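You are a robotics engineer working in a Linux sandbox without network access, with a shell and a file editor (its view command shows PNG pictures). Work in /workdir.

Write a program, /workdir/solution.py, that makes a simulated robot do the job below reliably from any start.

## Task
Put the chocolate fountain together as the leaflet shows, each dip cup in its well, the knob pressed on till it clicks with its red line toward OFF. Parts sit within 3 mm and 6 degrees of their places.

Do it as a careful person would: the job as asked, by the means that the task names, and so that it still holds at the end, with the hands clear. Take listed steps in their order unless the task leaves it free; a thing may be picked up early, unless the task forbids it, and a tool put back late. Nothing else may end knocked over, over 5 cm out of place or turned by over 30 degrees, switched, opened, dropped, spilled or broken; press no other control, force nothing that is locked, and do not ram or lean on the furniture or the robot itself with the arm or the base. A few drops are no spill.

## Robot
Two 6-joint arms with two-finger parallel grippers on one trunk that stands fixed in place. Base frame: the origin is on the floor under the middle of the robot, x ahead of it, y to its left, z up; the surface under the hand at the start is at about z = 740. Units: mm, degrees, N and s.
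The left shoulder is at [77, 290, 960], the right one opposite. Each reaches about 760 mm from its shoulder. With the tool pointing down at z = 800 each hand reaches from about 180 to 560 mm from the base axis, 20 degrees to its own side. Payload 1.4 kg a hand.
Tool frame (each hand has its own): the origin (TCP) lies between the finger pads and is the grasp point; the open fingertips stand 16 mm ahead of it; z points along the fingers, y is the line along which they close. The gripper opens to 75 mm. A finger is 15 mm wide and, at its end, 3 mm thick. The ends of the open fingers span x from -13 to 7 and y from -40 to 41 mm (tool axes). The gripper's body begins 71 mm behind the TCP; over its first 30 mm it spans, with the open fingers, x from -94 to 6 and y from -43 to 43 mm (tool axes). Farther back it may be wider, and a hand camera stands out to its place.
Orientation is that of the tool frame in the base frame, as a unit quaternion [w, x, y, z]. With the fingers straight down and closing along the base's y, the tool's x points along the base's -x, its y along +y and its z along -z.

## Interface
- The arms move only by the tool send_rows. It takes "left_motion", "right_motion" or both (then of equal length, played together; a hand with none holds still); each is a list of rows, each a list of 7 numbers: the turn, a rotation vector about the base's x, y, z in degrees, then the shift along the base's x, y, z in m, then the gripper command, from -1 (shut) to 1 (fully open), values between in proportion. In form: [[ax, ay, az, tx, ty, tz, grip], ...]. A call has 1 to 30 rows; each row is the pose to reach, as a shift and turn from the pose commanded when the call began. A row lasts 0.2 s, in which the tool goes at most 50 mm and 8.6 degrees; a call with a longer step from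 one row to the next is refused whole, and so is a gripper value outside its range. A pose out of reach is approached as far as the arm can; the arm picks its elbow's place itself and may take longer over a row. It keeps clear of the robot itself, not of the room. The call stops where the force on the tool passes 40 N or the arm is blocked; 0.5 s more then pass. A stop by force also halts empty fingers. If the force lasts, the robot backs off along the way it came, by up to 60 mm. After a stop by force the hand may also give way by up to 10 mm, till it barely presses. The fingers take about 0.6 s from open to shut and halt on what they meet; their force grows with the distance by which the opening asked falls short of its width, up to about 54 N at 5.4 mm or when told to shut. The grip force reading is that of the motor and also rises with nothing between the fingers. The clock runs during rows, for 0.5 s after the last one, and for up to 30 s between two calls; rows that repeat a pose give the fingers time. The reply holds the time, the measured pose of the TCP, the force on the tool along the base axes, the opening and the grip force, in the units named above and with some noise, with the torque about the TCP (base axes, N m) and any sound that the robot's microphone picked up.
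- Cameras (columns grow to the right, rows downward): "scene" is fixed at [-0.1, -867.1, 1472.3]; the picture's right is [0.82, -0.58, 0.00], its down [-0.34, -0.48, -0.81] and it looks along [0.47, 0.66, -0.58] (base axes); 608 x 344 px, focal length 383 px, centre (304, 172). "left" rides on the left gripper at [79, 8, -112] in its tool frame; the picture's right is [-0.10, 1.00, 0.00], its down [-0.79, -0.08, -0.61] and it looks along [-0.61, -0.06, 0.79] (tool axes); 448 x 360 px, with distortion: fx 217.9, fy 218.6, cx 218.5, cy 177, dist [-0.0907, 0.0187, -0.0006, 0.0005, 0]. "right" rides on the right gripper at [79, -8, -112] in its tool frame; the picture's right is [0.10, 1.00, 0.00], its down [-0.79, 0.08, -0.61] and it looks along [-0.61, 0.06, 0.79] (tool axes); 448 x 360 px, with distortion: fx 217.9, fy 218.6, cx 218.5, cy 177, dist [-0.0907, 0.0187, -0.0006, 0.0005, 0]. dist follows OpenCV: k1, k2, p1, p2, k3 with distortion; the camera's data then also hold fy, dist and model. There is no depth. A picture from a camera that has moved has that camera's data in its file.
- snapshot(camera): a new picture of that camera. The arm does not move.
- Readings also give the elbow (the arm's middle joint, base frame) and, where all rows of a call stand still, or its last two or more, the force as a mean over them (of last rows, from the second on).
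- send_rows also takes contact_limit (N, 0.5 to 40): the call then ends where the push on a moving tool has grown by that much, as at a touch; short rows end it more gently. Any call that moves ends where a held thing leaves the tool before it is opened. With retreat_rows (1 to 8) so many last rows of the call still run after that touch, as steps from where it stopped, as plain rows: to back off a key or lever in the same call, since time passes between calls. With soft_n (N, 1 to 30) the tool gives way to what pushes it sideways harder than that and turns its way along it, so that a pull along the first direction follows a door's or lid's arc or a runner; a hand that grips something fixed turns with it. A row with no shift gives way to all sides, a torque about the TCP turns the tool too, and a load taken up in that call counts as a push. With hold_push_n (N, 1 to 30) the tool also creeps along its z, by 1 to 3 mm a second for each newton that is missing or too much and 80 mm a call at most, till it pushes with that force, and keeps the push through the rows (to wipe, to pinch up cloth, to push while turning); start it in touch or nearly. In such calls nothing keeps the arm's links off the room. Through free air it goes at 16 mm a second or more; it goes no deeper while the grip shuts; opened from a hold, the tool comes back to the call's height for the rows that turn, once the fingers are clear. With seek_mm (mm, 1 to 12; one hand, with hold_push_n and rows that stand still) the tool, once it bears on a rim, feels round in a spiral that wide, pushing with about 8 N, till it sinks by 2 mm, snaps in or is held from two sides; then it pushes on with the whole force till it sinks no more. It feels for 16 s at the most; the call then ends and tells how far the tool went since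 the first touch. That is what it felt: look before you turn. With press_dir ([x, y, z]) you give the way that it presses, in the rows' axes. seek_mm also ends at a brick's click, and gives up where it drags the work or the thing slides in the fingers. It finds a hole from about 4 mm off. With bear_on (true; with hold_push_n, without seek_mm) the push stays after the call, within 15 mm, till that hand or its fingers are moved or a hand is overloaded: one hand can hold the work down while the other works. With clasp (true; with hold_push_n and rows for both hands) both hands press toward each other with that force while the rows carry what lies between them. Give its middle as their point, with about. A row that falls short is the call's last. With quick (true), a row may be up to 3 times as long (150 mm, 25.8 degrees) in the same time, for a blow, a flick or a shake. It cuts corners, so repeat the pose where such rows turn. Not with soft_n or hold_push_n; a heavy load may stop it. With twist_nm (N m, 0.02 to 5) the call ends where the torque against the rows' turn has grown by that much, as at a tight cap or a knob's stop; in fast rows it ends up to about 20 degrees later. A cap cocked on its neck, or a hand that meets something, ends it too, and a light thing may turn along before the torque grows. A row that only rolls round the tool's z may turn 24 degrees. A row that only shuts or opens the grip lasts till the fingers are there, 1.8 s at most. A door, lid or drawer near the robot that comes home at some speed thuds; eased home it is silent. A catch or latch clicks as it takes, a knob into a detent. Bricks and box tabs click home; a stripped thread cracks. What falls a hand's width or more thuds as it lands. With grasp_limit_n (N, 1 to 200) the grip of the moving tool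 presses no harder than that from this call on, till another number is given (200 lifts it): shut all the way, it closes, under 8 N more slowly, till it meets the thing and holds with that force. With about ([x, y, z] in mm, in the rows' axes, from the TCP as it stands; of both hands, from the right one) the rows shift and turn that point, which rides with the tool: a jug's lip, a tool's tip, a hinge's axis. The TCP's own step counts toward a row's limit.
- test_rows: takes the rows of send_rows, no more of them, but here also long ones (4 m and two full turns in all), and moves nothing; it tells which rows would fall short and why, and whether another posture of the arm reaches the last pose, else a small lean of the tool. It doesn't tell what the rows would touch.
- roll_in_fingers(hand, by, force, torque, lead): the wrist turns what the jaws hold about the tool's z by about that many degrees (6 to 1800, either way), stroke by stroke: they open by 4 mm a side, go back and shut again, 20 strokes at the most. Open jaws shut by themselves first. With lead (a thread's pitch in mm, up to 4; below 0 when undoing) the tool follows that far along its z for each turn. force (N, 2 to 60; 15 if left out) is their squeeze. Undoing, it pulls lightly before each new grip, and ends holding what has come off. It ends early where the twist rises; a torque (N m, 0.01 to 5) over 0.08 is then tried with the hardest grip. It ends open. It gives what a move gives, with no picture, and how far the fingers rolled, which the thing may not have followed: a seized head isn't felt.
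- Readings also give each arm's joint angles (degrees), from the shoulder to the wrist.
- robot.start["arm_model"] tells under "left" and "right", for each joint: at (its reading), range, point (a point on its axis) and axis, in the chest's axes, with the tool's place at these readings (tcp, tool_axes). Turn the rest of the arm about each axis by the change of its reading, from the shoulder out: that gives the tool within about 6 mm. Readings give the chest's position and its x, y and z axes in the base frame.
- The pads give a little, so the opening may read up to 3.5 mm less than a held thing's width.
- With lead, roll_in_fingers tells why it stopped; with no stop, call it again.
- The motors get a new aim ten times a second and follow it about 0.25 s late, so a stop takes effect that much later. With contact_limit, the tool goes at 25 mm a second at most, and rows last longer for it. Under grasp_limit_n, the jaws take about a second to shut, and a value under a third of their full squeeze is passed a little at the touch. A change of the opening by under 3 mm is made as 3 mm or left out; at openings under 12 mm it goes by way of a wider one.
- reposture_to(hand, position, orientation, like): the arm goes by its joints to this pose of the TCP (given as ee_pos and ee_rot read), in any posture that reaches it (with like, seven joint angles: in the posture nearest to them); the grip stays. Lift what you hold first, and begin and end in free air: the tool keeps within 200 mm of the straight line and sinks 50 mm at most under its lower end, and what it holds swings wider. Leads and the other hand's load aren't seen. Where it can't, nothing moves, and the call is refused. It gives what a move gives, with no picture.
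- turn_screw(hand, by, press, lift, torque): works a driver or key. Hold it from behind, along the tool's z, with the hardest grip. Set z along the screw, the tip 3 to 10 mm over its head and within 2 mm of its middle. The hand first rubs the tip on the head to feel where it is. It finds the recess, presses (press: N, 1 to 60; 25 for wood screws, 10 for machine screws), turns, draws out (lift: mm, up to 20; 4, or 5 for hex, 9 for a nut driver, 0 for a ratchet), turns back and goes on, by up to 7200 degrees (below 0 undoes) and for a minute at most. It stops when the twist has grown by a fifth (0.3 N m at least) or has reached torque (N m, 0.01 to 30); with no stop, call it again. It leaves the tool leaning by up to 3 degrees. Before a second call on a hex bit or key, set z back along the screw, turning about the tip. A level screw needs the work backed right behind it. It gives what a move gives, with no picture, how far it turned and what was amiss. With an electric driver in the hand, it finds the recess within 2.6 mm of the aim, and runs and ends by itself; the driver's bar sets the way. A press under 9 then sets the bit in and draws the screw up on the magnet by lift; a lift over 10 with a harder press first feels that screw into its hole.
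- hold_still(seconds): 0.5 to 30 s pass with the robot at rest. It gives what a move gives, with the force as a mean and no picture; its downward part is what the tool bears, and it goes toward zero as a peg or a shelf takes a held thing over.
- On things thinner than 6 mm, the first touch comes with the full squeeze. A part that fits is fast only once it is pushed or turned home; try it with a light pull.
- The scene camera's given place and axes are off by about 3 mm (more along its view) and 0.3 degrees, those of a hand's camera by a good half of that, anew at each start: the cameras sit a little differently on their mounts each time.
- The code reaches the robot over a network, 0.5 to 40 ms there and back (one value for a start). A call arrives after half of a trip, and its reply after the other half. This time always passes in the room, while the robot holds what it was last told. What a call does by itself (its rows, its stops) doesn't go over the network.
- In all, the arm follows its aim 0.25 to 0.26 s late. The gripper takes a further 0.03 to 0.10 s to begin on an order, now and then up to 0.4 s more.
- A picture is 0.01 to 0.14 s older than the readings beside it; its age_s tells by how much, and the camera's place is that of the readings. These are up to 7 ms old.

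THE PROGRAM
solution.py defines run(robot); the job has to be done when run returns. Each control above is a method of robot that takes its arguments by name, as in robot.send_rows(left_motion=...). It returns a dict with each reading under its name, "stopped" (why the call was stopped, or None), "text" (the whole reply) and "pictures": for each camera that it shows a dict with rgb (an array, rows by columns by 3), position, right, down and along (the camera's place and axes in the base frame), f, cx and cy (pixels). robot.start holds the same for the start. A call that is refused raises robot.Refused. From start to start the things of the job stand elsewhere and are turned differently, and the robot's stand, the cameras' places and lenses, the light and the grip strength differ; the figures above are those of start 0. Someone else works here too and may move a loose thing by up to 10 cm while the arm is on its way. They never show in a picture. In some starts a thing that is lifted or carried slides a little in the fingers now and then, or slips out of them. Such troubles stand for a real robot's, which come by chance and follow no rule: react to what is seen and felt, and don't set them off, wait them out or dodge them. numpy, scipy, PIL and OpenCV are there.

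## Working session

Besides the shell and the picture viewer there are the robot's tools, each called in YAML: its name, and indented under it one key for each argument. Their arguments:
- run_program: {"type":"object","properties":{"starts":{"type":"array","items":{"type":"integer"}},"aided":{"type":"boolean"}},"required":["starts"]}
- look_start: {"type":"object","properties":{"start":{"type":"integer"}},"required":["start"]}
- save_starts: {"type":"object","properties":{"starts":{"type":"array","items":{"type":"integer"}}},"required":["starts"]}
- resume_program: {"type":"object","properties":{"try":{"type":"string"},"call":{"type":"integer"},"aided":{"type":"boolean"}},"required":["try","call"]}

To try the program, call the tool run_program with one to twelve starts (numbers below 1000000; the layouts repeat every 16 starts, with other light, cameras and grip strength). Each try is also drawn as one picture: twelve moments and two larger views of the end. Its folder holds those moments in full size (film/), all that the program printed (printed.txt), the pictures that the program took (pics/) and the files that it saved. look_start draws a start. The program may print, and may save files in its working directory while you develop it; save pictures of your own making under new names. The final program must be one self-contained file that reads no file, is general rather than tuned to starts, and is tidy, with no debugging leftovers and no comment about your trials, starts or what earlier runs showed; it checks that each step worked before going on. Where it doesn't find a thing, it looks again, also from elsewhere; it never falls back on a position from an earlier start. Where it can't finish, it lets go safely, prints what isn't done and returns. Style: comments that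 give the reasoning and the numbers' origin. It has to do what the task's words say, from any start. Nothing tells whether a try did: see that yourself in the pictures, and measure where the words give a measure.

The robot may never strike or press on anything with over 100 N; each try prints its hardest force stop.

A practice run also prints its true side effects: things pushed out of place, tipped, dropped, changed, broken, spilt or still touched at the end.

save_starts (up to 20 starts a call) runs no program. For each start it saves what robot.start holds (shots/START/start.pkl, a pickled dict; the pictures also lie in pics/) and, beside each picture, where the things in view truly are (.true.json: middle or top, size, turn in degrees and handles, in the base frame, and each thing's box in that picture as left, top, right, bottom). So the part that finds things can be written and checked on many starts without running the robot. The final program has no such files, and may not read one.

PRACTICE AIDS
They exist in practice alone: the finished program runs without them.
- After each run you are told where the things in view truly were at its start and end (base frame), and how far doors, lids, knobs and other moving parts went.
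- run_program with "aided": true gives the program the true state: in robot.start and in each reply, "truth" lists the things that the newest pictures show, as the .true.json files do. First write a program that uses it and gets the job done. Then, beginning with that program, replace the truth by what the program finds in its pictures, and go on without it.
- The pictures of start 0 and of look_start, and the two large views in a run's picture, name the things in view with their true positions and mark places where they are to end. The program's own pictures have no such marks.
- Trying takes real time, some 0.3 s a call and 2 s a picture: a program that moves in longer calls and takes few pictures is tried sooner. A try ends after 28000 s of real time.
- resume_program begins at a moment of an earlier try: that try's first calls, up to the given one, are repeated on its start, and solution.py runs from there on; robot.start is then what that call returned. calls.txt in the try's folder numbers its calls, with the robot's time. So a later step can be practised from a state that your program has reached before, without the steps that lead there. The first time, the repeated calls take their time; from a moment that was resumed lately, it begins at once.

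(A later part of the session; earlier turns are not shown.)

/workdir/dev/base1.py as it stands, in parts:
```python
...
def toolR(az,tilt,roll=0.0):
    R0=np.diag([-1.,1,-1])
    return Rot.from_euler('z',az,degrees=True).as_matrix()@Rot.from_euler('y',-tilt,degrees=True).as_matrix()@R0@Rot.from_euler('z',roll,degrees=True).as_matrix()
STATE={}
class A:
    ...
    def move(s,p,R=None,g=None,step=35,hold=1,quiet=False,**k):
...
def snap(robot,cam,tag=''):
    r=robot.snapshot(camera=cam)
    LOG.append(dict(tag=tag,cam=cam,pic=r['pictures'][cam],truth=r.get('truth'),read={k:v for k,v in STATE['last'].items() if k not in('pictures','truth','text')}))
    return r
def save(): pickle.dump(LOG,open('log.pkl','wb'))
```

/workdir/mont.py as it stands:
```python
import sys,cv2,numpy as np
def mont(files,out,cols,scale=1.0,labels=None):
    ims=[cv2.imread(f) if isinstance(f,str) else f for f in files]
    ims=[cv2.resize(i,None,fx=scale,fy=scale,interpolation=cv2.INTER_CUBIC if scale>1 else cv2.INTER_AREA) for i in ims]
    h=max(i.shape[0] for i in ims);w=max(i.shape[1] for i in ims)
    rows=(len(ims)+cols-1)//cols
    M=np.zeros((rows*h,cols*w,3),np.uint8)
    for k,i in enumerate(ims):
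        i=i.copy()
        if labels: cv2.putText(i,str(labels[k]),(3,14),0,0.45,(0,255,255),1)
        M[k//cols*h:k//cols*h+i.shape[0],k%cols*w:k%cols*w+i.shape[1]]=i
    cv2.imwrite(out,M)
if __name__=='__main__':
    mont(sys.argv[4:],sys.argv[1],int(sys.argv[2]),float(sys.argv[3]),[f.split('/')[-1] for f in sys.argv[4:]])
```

run_program:
  starts: [0,4]
  aided: true

```text
start 0: the program ran to its end; ended at 94 s after 98 calls; force stops 0; side effects: none; picture: runs/004_start0/film.png
truly, at the start (base frame, mm): fountain base middle [504.0, -23.0, 777.0], turned -93.0 degrees; fountain basin middle [407.0, 392.0, 769.0], turned -115.0 degrees; long tower sleeve middle [366.0, 131.0, 762.0], turned 65.0 degrees; large fountain tier middle [643.0, 408.0, 756.0], turned -152.0 degrees; short tower sleeve middle [484.0, 205.0, 755.0], turned 178.0 degrees; medium fountain tier middle [325.0, -284.0, 756.0], turned 108.0 degrees; short tower sleeve middle [338.0, -97.0, 755.0], turned 59.0 degrees; small fountain tier middle [397.0, -471.0, 756.0], turned -35.0 degrees; fountain auger middle [654.0, -320.0, 864.0], turned -113.0 degrees; fountain crown middle [401.0, 239.0, 753.0], turned 143.0 degrees; pink dip cup middle [506.0, -383.0, 763.0], turned -25.0 degrees; teal dip cup middle [621.0, -531.0, 763.0], turned -4.0 degrees; yellow dip cup middle [426.0, -230.0, 763.0], turned 7.0 degrees; purple dip cup middle [545.0, -300.0, 763.0], turned -55.0 degrees; control knob middle [342.0, -19.0, 749.0], turned -53.0 degrees; fountain leaflet middle [729.0, 72.0, 873.0], turned -90.0 degrees
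truly, at the end (base frame, mm): fountain base middle [504.0, -23.0, 777.0], turned -93.0 degrees; fountain basin middle [407.0, 392.0, 769.0], turned -115.0 degrees; long tower sleeve middle [366.0, 131.0, 762.0], turned 65.0 degrees; large fountain tier middle [643.0, 408.0, 756.0], turned -152.0 degrees; short tower sleeve middle [484.0, 205.0, 755.0], turned 178.0 degrees; medium fountain tier middle [325.0, -284.0, 756.0], turned 108.0 degrees; short tower sleeve middle [338.0, -97.0, 755.0], turned 59.0 degrees; small fountain tier middle [397.0, -471.0, 756.0], turned -35.0 degrees; fountain auger middle [654.0, -320.0, 864.0], turned -113.0 degrees; fountain crown middle [401.0, 239.0, 753.0], turned 143.0 degrees; pink dip cup middle [506.0, -383.0, 763.0], turned -25.0 degrees; teal dip cup middle [621.0, -531.0, 763.0], turned -4.0 degrees; yellow dip cup middle [426.0, -230.0, 763.0], turned 7.0 degrees; purple dip cup middle [545.0, -300.0, 763.0], turned -55.0 degrees; control knob middle [342.0, -19.0, 749.0], turned -53.0 degrees; fountain leaflet middle [729.0, 72.0, 873.0], turned -90.0 degrees
0.6, 0.1] gap 75.1 0.1 stop None t 58.6 []
right move [ 417.1 -170.   880. ] err [-0.3  0.3  3.1] [ 0.4 -0.2  0.1] F [-1.8, -1.1, -0.8] gap 75.1 0.0 stop None t 60.3 []
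right move [342.4 -45.7 880. ] err [ 0.9 -1.   1. ] [ 0.1  0.1 -0.4] F [-1.9, -3.7, -0.9] gap 75.1 0.0 stop None t 62.5 []
right move [387.   -5.6 900. ] err [-0.7 -0.4  1.6] [-0.1  0.2  0.5] F [-3.0, -2.4, -0.5] gap 75.1 0.0 stop None t 63.9 []
right move [312.4  60.4 900. ] err [-0.7  0.7  2.1] [ 0.4 -0.2  0. ] F [-4.5, -7.3, -2.6] gap 75.1 0.0 stop None t 65.2 []
right move [441.1 -80.  900. ] err [-0.7  1.   2.3] [ 0.  -0.5 -0.2] F [-2.5, -1.6, -0.6] gap 75.1 0.2 stop None t 67.2 []
right move [493. -50. 900.] err [-1.   1.9  0.4] [-0.2 -0.1 -0.4] F [0.6, 0.8, 0.8] gap 75.1 0.1 stop None t 68.6 []
right move [346.8 109.6 900. ] err [-0.1 -1.2  2.2] [0.5 0.1 0.2] F [-2.8, -2.8, -1.0] gap 75.1 0.1 stop None t 70.7 []
right move [431.6  34.6 900. ] err [-2.1 -3.  -3.4] [-0.5 -0.  -0.2] F [-0.3, -0.7, -1.4] gap 75.1 0.1 stop None t 72.3 []
right move [461.3  61.3 960. ] err [ 0.5 -1.8  2. ] [0.1 0.1 0. ] F [-6.4, -6.6, -4.0] gap 75.1 0.0 stop None t 74.1 []
right move [369.7 142.3 960. ] err [ 0.5 -2.2  0.3] [ 0.1  0.1 -0.6] F [-1.5, -1.5, -0.8] gap 75.1 0.0 stop None t 75.6 []
right move [527.7 -30.  960. ] err [-1.5 -1.9  3.3] [ 0.2 -0.3  0. ] F [-2.8, -2.4, -1.5] gap 75.1 0.2 stop None t 77.8 []
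right move [ 475.7  -60.  1010. ] err [ 0.1 -0.9 -4.8] [-0.3  0.4  0.1] F [0.2, -1.0, -2.0] gap 75.1 0.1 stop None t 79.2 []
right move [ 335.3   93.2 1010. ] err [-0.2 -2.   0.8] [ 0.1 -0.2 -0.2] F [-2.7, -3.3, -2.0] gap 75.1 0.0 stop None t 81.3 []
right move [ 416.7   21.2 1010. ] err [ 0.6 -0.7  0.8] [ 0.  -0.1 -0.1] F [1.7, 1.4, 1.5] gap 75.1 0.1 stop None t 82.9 []
right move [ 320.1  -65.8 1000. ] err [ 0.2  0.6 -2.5] [ 0.1  0.1 -0.2] F [5.5, 4.8, 3.5] gap 75.1 0.0 stop None t 84.7 []
right move [ 388.9 -180.3 1000. ] err [1.3 0.5 1. ] [-0.1 -0.5  0.1] F [-3.1, -0.4, -0.3] gap 75.1 0.1 stop None t 86.4 []
right move [ 408.7 -330.5 1000. ] err [-0.9 -0.7  2.5] [ 0.  -0.6 -0.2] F [-0.6, 1.7, 0.8] gap 75.1 0.0 stop None t 88.2 []
right move [ 458.5 -334.9  900. ] err [ 1.   3.2 -0.4] [0.2 0.4 0.1] F [3.0, 0.0, 0.8] gap 75.1 0.0 stop None t 90.0 []
right move [ 435.9 -163.2  900. ] err [-0.7 -2.2  0. ] [ 0.2  0.2 -0.2] F [-5.7, -1.8, -2.9] gap 75.1 0.0 stop None t 91.7 []
right move [357.3 -32.3 900. ] err [-0.9  0.   0.1] [ 0.   0.  -0.4] F [-1.1, -0.8, -0.3] gap 75.1 0.1 stop None t 93.5 []

start 4: the program ran to its end; ended at 91 s after 98 calls; force stops 0; side effects: none; picture: runs/004_start4/film.png
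truly, at the start (base frame, mm): fountain base middle [511.0, -24.0, 777.0], turned -93.0 degrees; fountain basin middle [341.0, 335.0, 769.0], turned -64.0 degrees; long tower sleeve middle [496.0, 280.0, 762.0], turned 61.0 degrees; large fountain tier middle [523.0, 436.0, 756.0], turned 12.0 degrees; short tower sleeve middle [586.0, 262.0, 755.0], turned -94.0 degrees; medium fountain tier middle [393.0, -309.0, 756.0], turned -154.0 degrees; short tower sleeve middle [363.0, -96.0, 755.0], turned -159.0 degrees; small fountain tier middle [344.0, -539.0, 756.0], turned -46.0 degrees; fountain auger middle [676.0, -297.0, 864.0], turned -84.0 degrees; fountain crown middle [342.0, 10.0, 753.0], turned 99.0 degrees; pink dip cup middle [485.0, -536.0, 763.0], turned 8.0 degrees; teal dip cup middle [684.0, -450.0, 763.0], turned -164.0 degrees; yellow dip cup middle [511.0, -272.0, 763.0], turned 84.0 degrees; purple dip cup middle [456.0, -455.0, 763.0], turned 167.0 degrees; control knob middle [323.0, 85.0, 749.0], turned 65.0 degrees
truly, at the end (base frame, mm): fountain base middle [511.0, -24.0, 777.0], turned -93.0 degrees; fountain basin middle [341.0, 335.0, 769.0], turned -64.0 degrees; long tower sleeve middle [496.0, 280.0, 762.0], turned 61.0 degrees; large fountain tier middle [523.0, 436.0, 756.0], turned 12.0 degrees; short tower sleeve middle [586.0, 262.0, 755.0], turned -94.0 degrees; medium fountain tier middle [393.0, -309.0, 756.0], turned -154.0 degrees; short tower sleeve middle [363.0, -96.0, 755.0], turned -159.0 degrees; small fountain tier middle [344.0, -539.0, 756.0], turned -46.0 degrees; fountain auger middle [676.0, -297.0, 864.0], turned -84.0 degrees; fountain crown middle [342.0, 10.0, 753.0], turned 99.0 degrees; pink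 dip cup middle [485.0, -536.0, 763.0], turned 8.0 degrees; teal dip cup middle [684.0, -450.0, 763.0], turned -164.0 degrees; yellow dip cup middle [511.0, -272.0, 763.0], turned 84.0 degrees; purple dip cup middle [456.0, -455.0, 763.0], turned 167.0 degrees; control knob middle [323.0, 85.0, 749.0], turned 65.0 degrees; fountain leaflet middle [752.0, -15.0, 873.0], turned -95.0 degrees
[-11.5, 0.7, -1.8] gap 74.9 0.0 stop None t 56.6 []
right move [ 417.1 -170.   880. ] err [-3.2  1.   1.3] [ 0.  -0.3  0.4] F [-1.3, -1.8, 0.2] gap 74.9 0.1 stop None t 58.4 []
right move [342.4 -45.7 880. ] err [-0.4  0.2  0.4] [ 0.3  0.  -0.3] F [2.8, 2.4, 0.3] gap 74.9 0.0 stop None t 60.5 []
right move [387.   -5.6 900. ] err [-1.4 -1.3 -0.8] [0.2 0.1 0.4] F [-0.9, 0.0, 0.3] gap 74.9 0.0 stop None t 61.9 []
right move [312.4  60.4 900. ] err [-0.3  1.4 -0.6] [0.7 0.1 0.1] F [-1.7, -3.0, -1.4] gap 74.9 0.0 stop None t 63.2 []
right move [441.1 -80.  900. ] err [-1.1  0.4 -1.7] [-0.  -0.1  0. ] F [-10.7, -5.1, -2.0] gap 74.9 0.1 stop None t 65.2 []
right move [493. -50. 900.] err [-0.7  0.1 -1.4] [-0.2  0.2 -0.1] F [-2.0, 0.0, -0.3] gap 74.9 0.1 stop None t 66.6 []
right move [346.8 109.6 900. ] err [0.1 0.8 3.3] [ 0.3 -0.   0.2] F [-1.6, -3.3, -0.5] gap 74.9 0.2 stop None t 68.7 []
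right move [431.6  34.6 900. ] err [-1.8 -0.8 -2.1] [-0.5  0.1  0. ] F [-0.9, -0.4, -1.3] gap 74.9 0.0 stop None t 70.3 []
right move [461.3  61.3 960. ] err [1.1 1.3 2. ] [ 0.2 -0.4  0.3] F [-2.8, -3.1, -1.7] gap 74.9 0.1 stop None t 72.0 []
right move [369.7 142.3 960. ] err [-0.3  1.2  4.1] [ 0.3 -0.4 -0.3] F [-1.3, -3.4, -0.7] gap 74.9 0.1 stop None t 73.6 []
right move [527.7 -30.  960. ] err [-2.6  0.2  2. ] [ 0.1 -0.6  0.2] F [-3.6, -2.4, -0.9] gap 74.9 0.0 stop None t 75.7 []
right move [ 475.7  -60.  1010. ] err [-0.7  1.2 -3.8] [-0.1  0.2  0.3] F [-3.5, -2.5, -3.8] gap 74.9 0.0 stop None t 77.1 []
right move [ 335.3   93.2 1010. ] err [ 0.5 -1.1  1.7] [ 0.2 -0.3 -0.2] F [-1.2, -0.8, -0.5] gap 74.9 0.0 stop None t 79.2 []
right move [ 416.7   21.2 1010. ] err [-2.   0.7 -3.4] [-0.   0.  -0.2] F [-1.7, -1.5, -1.2] gap 74.9 0.1 stop None t 80.8 []
right move [ 320.1  -65.8 1000. ] err [ 1.6  2.  -1.3] [0.1 0.1 0.1] F [0.4, -1.1, -1.3] gap 74.9 0.0 stop None t 82.5 []
right move [ 388.9 -180.3 1000. ] err [-3.7  1.6 -3.1] [-0.3  0.2  0.3] F [-1.4, -0.4, -1.2] gap 74.9 0.0 stop None t 84.3 []
right move [ 408.7 -330.5 1000. ] err [-1.   2.1 -1.4] [-0.2 -0.4 -0.4] F [5.9, 1.0, 1.9] gap 74.9 0.0 stop None t 86.0 []
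right move [ 458.5 -334.9  900. ] err [-0.3  3.  -2.1] [0.2 0.6 0.4] F [4.0, 0.0, -0.4] gap 74.9 0.1 stop None t 87.8 []
right move [ 435.9 -163.2  900. ] err [-2.6 -2.5 -1.7] [-0.1  0.1 -0.1] F [-0.3, -1.4, -0.5] gap 74.9 0.0 stop None t 89.5 []
right move [357.3 -32.3 900. ] err [1.3 1.2 0.2] [ 0.1 -0.3 -0.4] F [4.6, 4.2, 0.3] gap 74.9 0.1 stop None t 91.3 []
```

```bash
cd /workdir/dev; cat > off.py <<'E'
import sys,pickle,numpy as np,cv2
sys.path.insert(0,'/workdir')
from mont import mont
from scipy.spatial.transform import Rotation as Rot
def load(run): return pickle.load(open(f'/workdir/runs/{run}/log.pkl','rb'))
def quat(q): return Rot.from_quat([q[1],q[2],q[3],q[0]]).as_matrix()
class Cam:
    def __init__(s,pic):
        s.p=np.array(pic['position'],float)
        M=np.array([pic['right'],pic['down'],pic['along']],float).T
        u,_,v=np.linalg.svd(M);s.R=u@v
        s.fx=pic['f'];s.fy=pic.get('fy',pic['f']);s.cx=pic['cx'];s.cy=pic['cy'];s.d=np.array(pic.get('dist',[0]*5),float)
        s.rgb=pic['rgb']
    def proj(s,P):
        c=(np.asarray(P,float)-s.p)@s.R
        z=np.maximum(c[...,2],1e-3);x=c[...,0]/z;y=c[...,1]/z
        r2=np.minimum(x*x+y*y,4);k1,k2,p1,p2,k3=s.d
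        g=1+r2*(k1+r2*(k2+r2*k3))
        return np.stack([s.fx*(x*g+2*p1*x*y+p2*(r2+2*x*x))+s.cx,s.fy*(y*g+p1*(r2+2*y*y)+2*p2*x*y)+s.cy],-1)
    def ray(s,uv):
        uv=np.asarray(uv,float)
        K=np.array([[s.fx,0,s.cx],[0,s.fy,s.cy],[0,0,1]])
        n=cv2.undistortPointsIter(uv.reshape(-1,1,2),K,s.d,None,None,(3,30,1e-9)).reshape(uv.shape)
        d=np.concatenate([n,np.ones(n.shape[:-1]+(1,))],-1)@s.R.T
        return d/np.linalg.norm(d,axis=-1,keepdims=True)
def circ(c,r,z,n=48):
    a=np.linspace(0,2*np.pi,n,endpoint=False)
    return np.stack([c[0]+r*np.cos(a),c[1]+r*np.sin(a),np.full(n,z)],-1)
def poly(im,uv,col,sc=1,closed=True):
    if np.abs(uv).max()<5000: cv2.polylines(im,[(((uv+.5)*sc-.5)*16).astype(np.int32)],closed,col,1,cv2.LINE_AA,4)
E
python3 -c "
from off import *
ims=[]
for run in ['004_start0','004_start4']:
  L=load(run)
  for k in [1,4,10,25,28,32]:
    e=L[k];c=Cam(e['pic']);im=c.rgb[...,::-1].copy()
    for t in e['truth']:
        if 'leaf' in t['name'] or 'base' in t['name']:continue
        poly(im,c.proj(circ(t['centre'],15,t['foot_top_z'][1])),(0,0,255))
    ims.append(im)
mont(ims,'../v/a.png',4)
"
```

```text
(no output)
```

View /workdir/v/a.png

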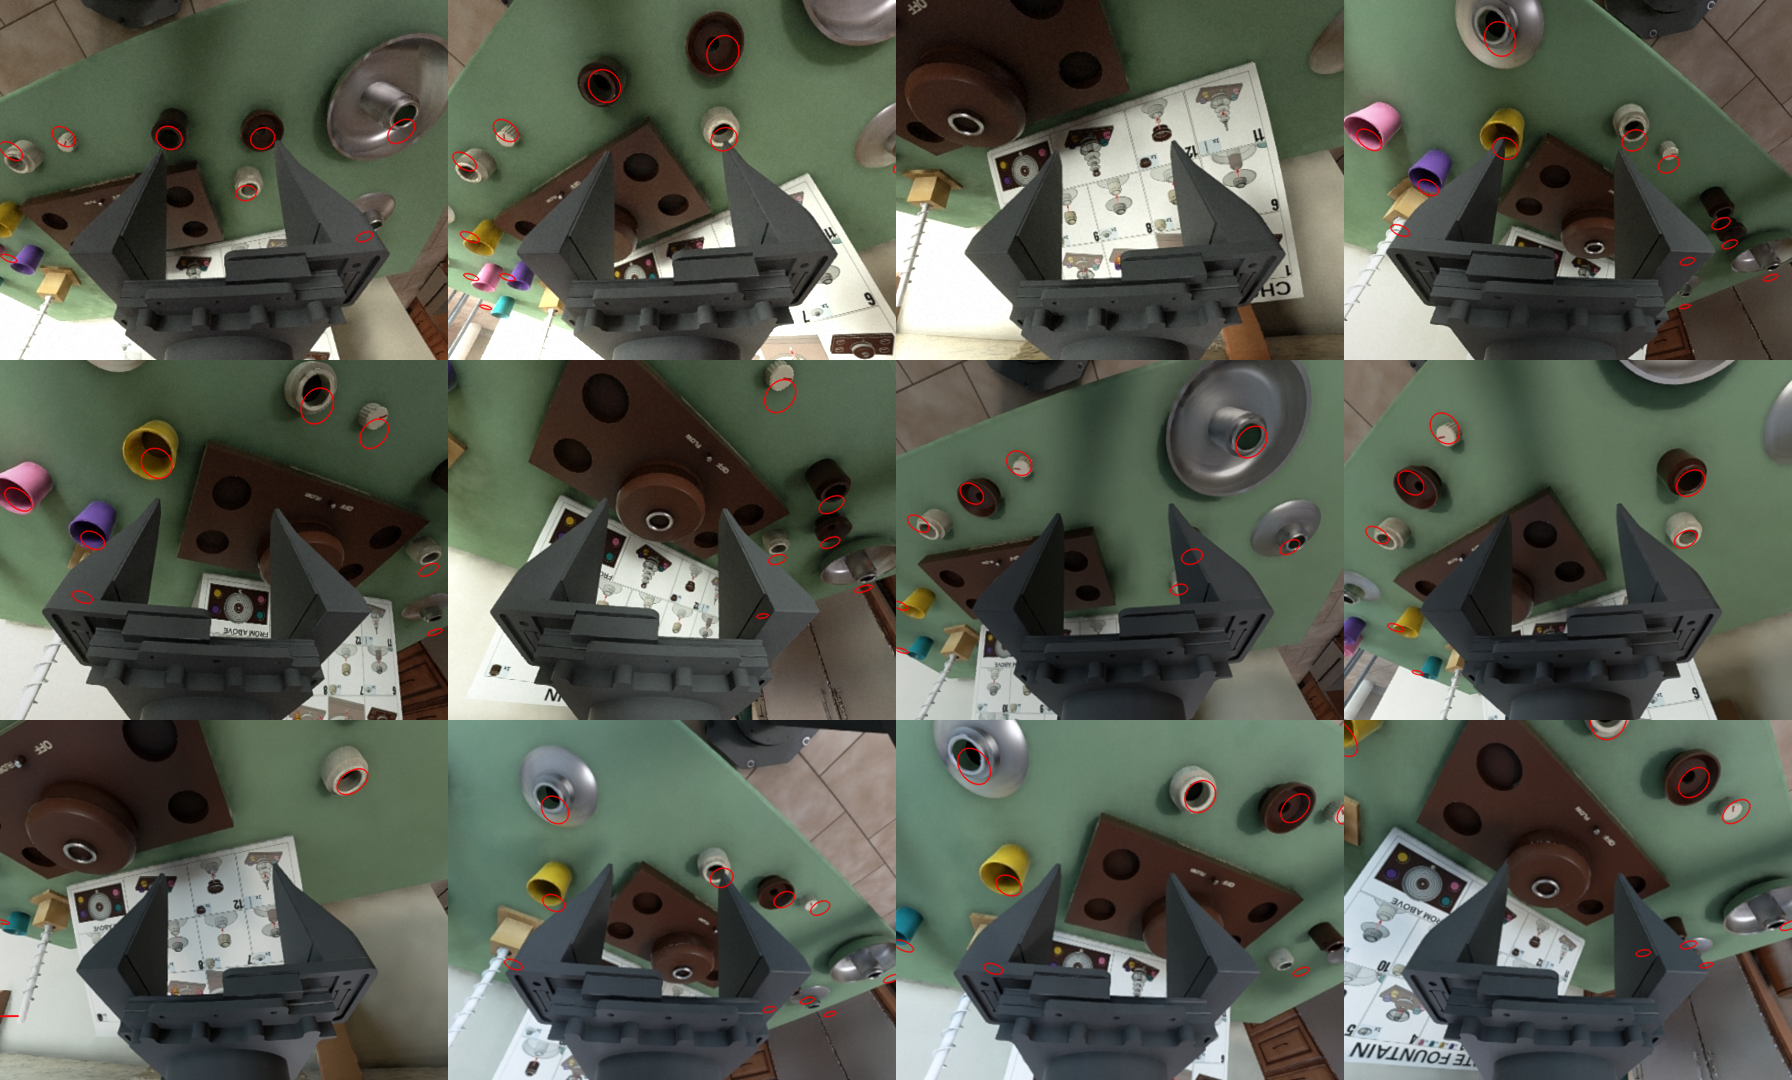

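```bash
cd /workdir/dev; sed -i 's/^STATE={}/STATE={}\nOUT=open("out.txt","w")\ndef print(*a): OUT.write(" ".join(str(x) for x in a)+"\\n");OUT.flush()/' base1.py; cat > e3.py <<'E'
def camlook(arm,target,az,tilt,loc=(45,0,5)):
    R=toolR(az,tilt); p=np.array(target,float)-R@np.array(loc)
    return p,R
def run(robot):
    L=A(robot,'left');Rr=A(robot,'right')
    T={t['name']:t for t in robot.start['truth']}
    Rr.move([250,-480,1020],toolR(-40,0))
    b=np.array(T['fountain base']['centre']);yaw=np.radians(T['fountain base']['yaw']+90)
    ex=np.array([np.cos(yaw),np.sin(yaw),0]);ey=np.array([-np.sin(yaw),np.cos(yaw),0])
    sh=b-60*ex;sh[2]=770
    for az,t,loc in [(-40,0,(35,0,40)),(-10,20,(45,0,15)),(-60,20,(45,0,15)),(-30,35,(55,0,5))]:
        L.move(*camlook(L,sh,az,t,loc));snap(robot,'left','shaft')
    L.move(L.p+[0,0,80])
    c=b+20*ex;c[2]=814
    for az,t,loc in [(-35,15,(30,0,35)),(-35,35,(45,0,10))]:
        L.move(*camlook(L,c,az,t,loc));snap(robot,'left','boss')
    for n in ['long tower sleeve','fountain crown','fountain basin','large fountain tier']:
        c=np.array(T[n]['centre']);c[2]=T[n]['foot_top_z'][1]
        az=L.az(c)
        L.move([L.p[0],L.p[1],900])
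        for t,loc in [(0,(35,0,40)),(30,(45,0,15)),(45,(50,0,20))]:
            if 'large' in n and t==0: continue
            p,R=camlook(L,c,az,t,loc)
            if t==0 or 'large' in n and t==30: L.move([p[0],p[1],900],R)
            L.move(p,R);snap(robot,'left',n)
    L.move([L.p[0],L.p[1],950]);L.move([250,480,1020],toolR(40,0))
    T['short tower sleeve']=[t for t in robot.start['truth'] if t['name']=='short tower sleeve' and t['centre'][1]<0][0]
    for n in ['control knob','short tower sleeve','yellow dip cup','medium fountain tier','small fountain tier']:
        c=np.array(T[n]['centre']);c[2]=T[n]['foot_top_z'][1]
        az=Rr.az(c)
        Rr.move([Rr.p[0],Rr.p[1],900])
        for t,loc in [(0,(35,0,40)),(30,(45,0,15)),(45,(50,0,20))]:
            p,R=camlook(Rr,c,az,t,loc)
            if t==0: Rr.move([p[0],p[1],900],R)
            Rr.move(p,R);snap(robot,'right',n)
    Rr.move([Rr.p[0],Rr.p[1],950])
    c=np.array(T['fountain auger']['centre'])
    for z,t in [(980,45),(900,45),(830,45)]:
        c[2]=z
        Rr.move(*camlook(Rr,c,0,t,(-20,0,70)));snap(robot,'right','auger')
    save()
E
cat base1.py e3.py > ../solution.py
```

```text
(no output)
```

run_program:
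  starts: [0]
  aided: true

```text
start 0: the program ran to its end; ended at 98 s after 93 calls; force stops 0; side effects: none; picture: runs/005_start0/film.png
truly, at the start (base frame, mm): fountain base middle [504.0, -23.0, 777.0], turned -93.0 degrees; fountain basin middle [407.0, 392.0, 769.0], turned -115.0 degrees; long tower sleeve middle [366.0, 131.0, 762.0], turned 65.0 degrees; large fountain tier middle [643.0, 408.0, 756.0], turned -152.0 degrees; short tower sleeve middle [484.0, 205.0, 755.0], turned 178.0 degrees; medium fountain tier middle [325.0, -284.0, 756.0], turned 108.0 degrees; short tower sleeve middle [338.0, -97.0, 755.0], turned 59.0 degrees; small fountain tier middle [397.0, -471.0, 756.0], turned -35.0 degrees; fountain auger middle [654.0, -320.0, 864.0], turned -113.0 degrees; fountain crown middle [401.0, 239.0, 753.0], turned 143.0 degrees; pink dip cup middle [506.0, -383.0, 763.0], turned -25.0 degrees; teal dip cup middle [621.0, -531.0, 763.0], turned -4.0 degrees; yellow dip cup middle [426.0, -230.0, 763.0], turned 7.0 degrees; purple dip cup middle [545.0, -300.0, 763.0], turned -55.0 degrees; control knob middle [342.0, -19.0, 749.0], turned -53.0 degrees; fountain leaflet middle [729.0, 72.0, 873.0], turned -90.0 degrees
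truly, at the end (base frame, mm): fountain base middle [504.0, -23.0, 777.0], turned -93.0 degrees; fountain basin middle [407.0, 392.0, 769.0], turned -115.0 degrees; long tower sleeve middle [366.0, 131.0, 762.0], turned 65.0 degrees; large fountain tier middle [643.0, 408.0, 756.0], turned -152.0 degrees; short tower sleeve middle [484.0, 205.0, 755.0], turned 178.0 degrees; medium fountain tier middle [325.0, -284.0, 756.0], turned 108.0 degrees; short tower sleeve middle [338.0, -97.0, 755.0], turned 59.0 degrees; small fountain tier middle [397.0, -471.0, 756.0], turned -35.0 degrees; fountain auger middle [654.0, -320.0, 864.0], turned -113.0 degrees; pink dip cup middle [506.0, -383.0, 763.0], turned -25.0 degrees; teal dip cup middle [621.0, -531.0, 763.0], turned -4.0 degrees; yellow dip cup middle [426.0, -230.0, 763.0], turned 7.0 degrees; purple dip cup middle [545.0, -300.0, 763.0], turned -55.0 degrees; control knob middle [342.0, -19.0, 749.0], turned -53.0 degrees; auger holder middle [654.0, -320.0, 770.0], turned -113.0 degrees; fountain leaflet middle [729.0, 72.0, 873.0], turned -90.0 degrees
```

```bash
cd /workdir/dev; python3 -c "
from off import *
L=load('005_start0')
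ims=[];lab=[]
for k,e in enumerate(L):
    c=Cam(e['pic']);im=c.rgb[...,::-1].copy()
    if e['tag']=='auger': im=im[90:360,90:360]; im=cv2.resize(im,(150,150))
    else: im=im[0:150,145:295]
    g=(255*(im/255.)**0.7).astype(np.uint8)
    ims.append(cv2.rotate(g,cv2.ROTATE_180));lab.append(f'{k} '+e['tag'])
mont(ims[:17],'../v/a.png',6,2.2,lab[:17])
mont(ims[17:],'../v/b.png',6,2.2,lab[17:])
"; awk '{print $1,$3,$4,$5,$6,$7,$8,$9,$10,$11}' ../runs/005_start0/out.txt | head -5
```

```text
right [ 250. -480. 1020.] err [ 1.4 -0.3 -0.6]
left [470.9 -42.4 810. ] err [-38. 42.2 41. ]
left [480.7 -26.3 799.5] err [-42.6 41.8 35.4] [-3.1 0.9
left [462.7 -52. 799.5] err [-39. 44. 41.1] [-2. 2.5
left [480.6 -41. 805.6] err [-41.4 42. 35.8] [-4.9 3.3
```

View /workdir/v/a.png

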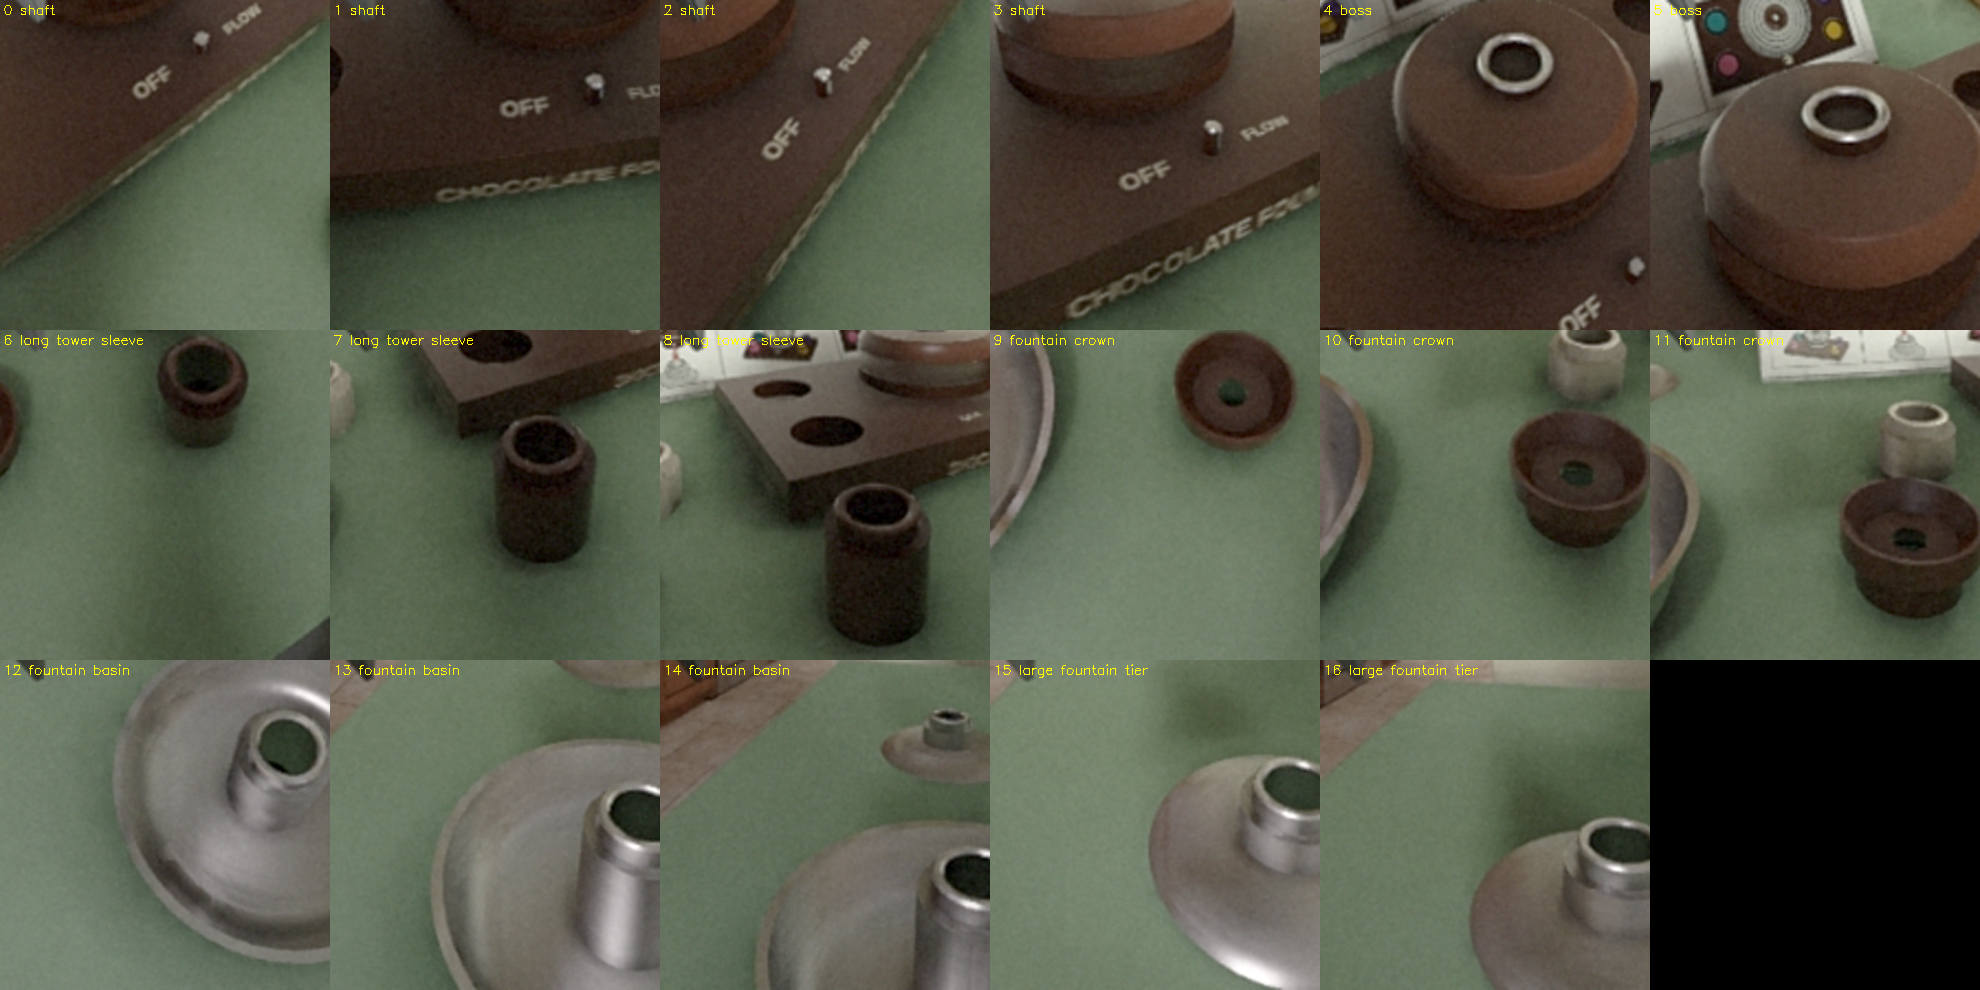

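View /workdir/v/b.png

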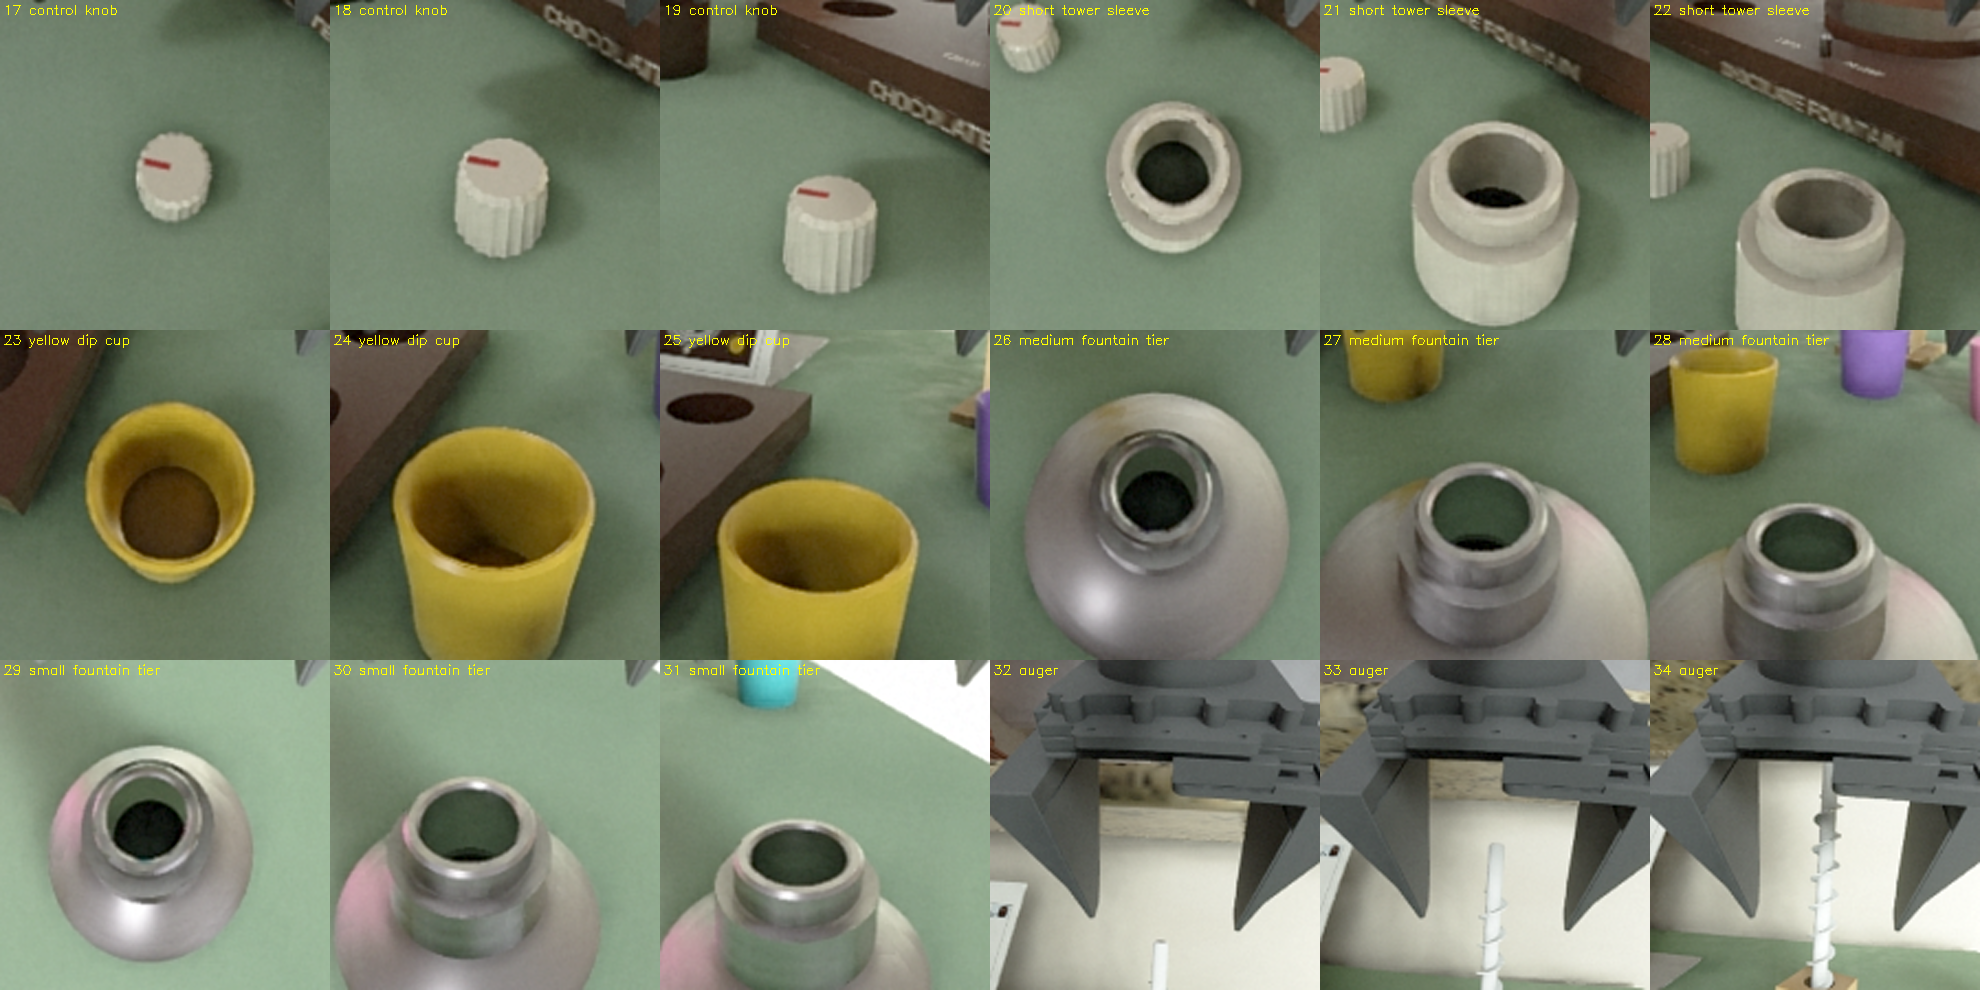

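```bash
cd /workdir/dev; head -4 ../runs/005_start0/out.txt | cut -c1-700; grep -v "stop None t [0-9.]* \[\]" ../runs/005_start0/out.txt | cut -c1-600 | head; python3 -c "
from off import *
L=load('005_start0')
print(L[0]['read'])"
```

```text
right move [ 250. -480. 1020.] err [ 1.4 -0.3 -0.6] [-0.4 -0.1  0. ] F [2.2, -1.0, 1.4] gap 75.1 0.0 stop None t 3.1 []
left move [470.9 -42.4 810. ] err [-38.   42.2  41. ] [-0.6 -0.5 10.2] F [-6.7, 3.8, 1.1] gap 75.1 0.0 stop None t 5.3 []
left move [480.7 -26.3 799.5] err [-42.6  41.8  35.4] [-3.1  0.9  8.7] F [5.0, -4.4, -0.2] gap 75.1 0.1 stop None t 7.2 []
left move [462.7 -52.  799.5] err [-39.   44.   41.1] [-2.   2.5  9.5] F [-5.3, 4.6, -0.6] gap 75.1 0.0 stop None t 9.6 []
{'stopped': None, 'clock': 5.3, 'left_ee_pos': [432.9, -0.2, 851.0], 'left_ee_rot': [0.006, 0.257, 0.966, -0.003], 'left_force': [-6.7, 3.8, 1.1], 'left_moment': [-0.07, -0.12, 0.09], 'left_finger_gap': 75.1, 'left_gripper_force': 0.0, 'left_joint angles': [38.1, 72.6, 0.0, 19.0, 87.6, 89.9, 8.2], 'left_elbow': [274.2, 131.8, 1038.9], 'left hand out of reach, approached as far as the arm can': 'row 7 (row 7: joint 4 at its end (1 is at the shoulder); short by 6.0 mm and 1.0 degrees)', 'right_ee_pos': [251.5, -480.1, 1019.3], 'right_ee_rot': [0.002, 0.341, 0.94, -0.003], 'right_force': [-0.2, 1.0, -1.1], 'right_moment': [0.01, -0.04, 0.03], 'right_finger_gap': 75.1, 'right_gripper_force': 0.0, 'right_joint angles': [-42.7, 7.9, 0.0, 87.1, 84.8, 90.2, -2.7], 'right_elbow': [101.0, -338.1, 1222.3], "left joints allow a turn about the tool's z of": [130.0, -110.0], 'chest position': [0.0, -0.0, 960.0], 'chest axes': [[1.0, 0.0, 0.0], [0.0, 1.0, 0.0], [0.0, 0.0, 1.0]]}
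```

```bash
cd /workdir/dev; python3 -c "
from off import *
import json
ims=[]
for s in range(16):
    d=pickle.load(open(f'../shots/{s}/start.pkl','rb'))
    c=Cam(d['pictures']['scene'])
    b=[t for k in ['scene','left','right'] for t in json.load(open(f'../shots/{s}/pics/000_{k}.true.json'))['things'] if t['name']=='fountain base'][0]['centre']
    X,Y=np.meshgrid(np.arange(b[0]+330,b[0]-110,-1.),np.arange(b[1]+230,b[1]-230,-1.),indexing='ij')
    uv=c.proj(np.stack([X,Y,X*0+770],-1)).astype(np.float32)
    im=cv2.remap(c.rgb[...,::-1],uv[...,0],uv[...,1],cv2.INTER_CUBIC)
    ims.append((255*(im/255.)**.7).astype(np.uint8))
mont(ims,'../v/a.png',4,.9,list(range(16)))
"
```

```text
(no output)
```

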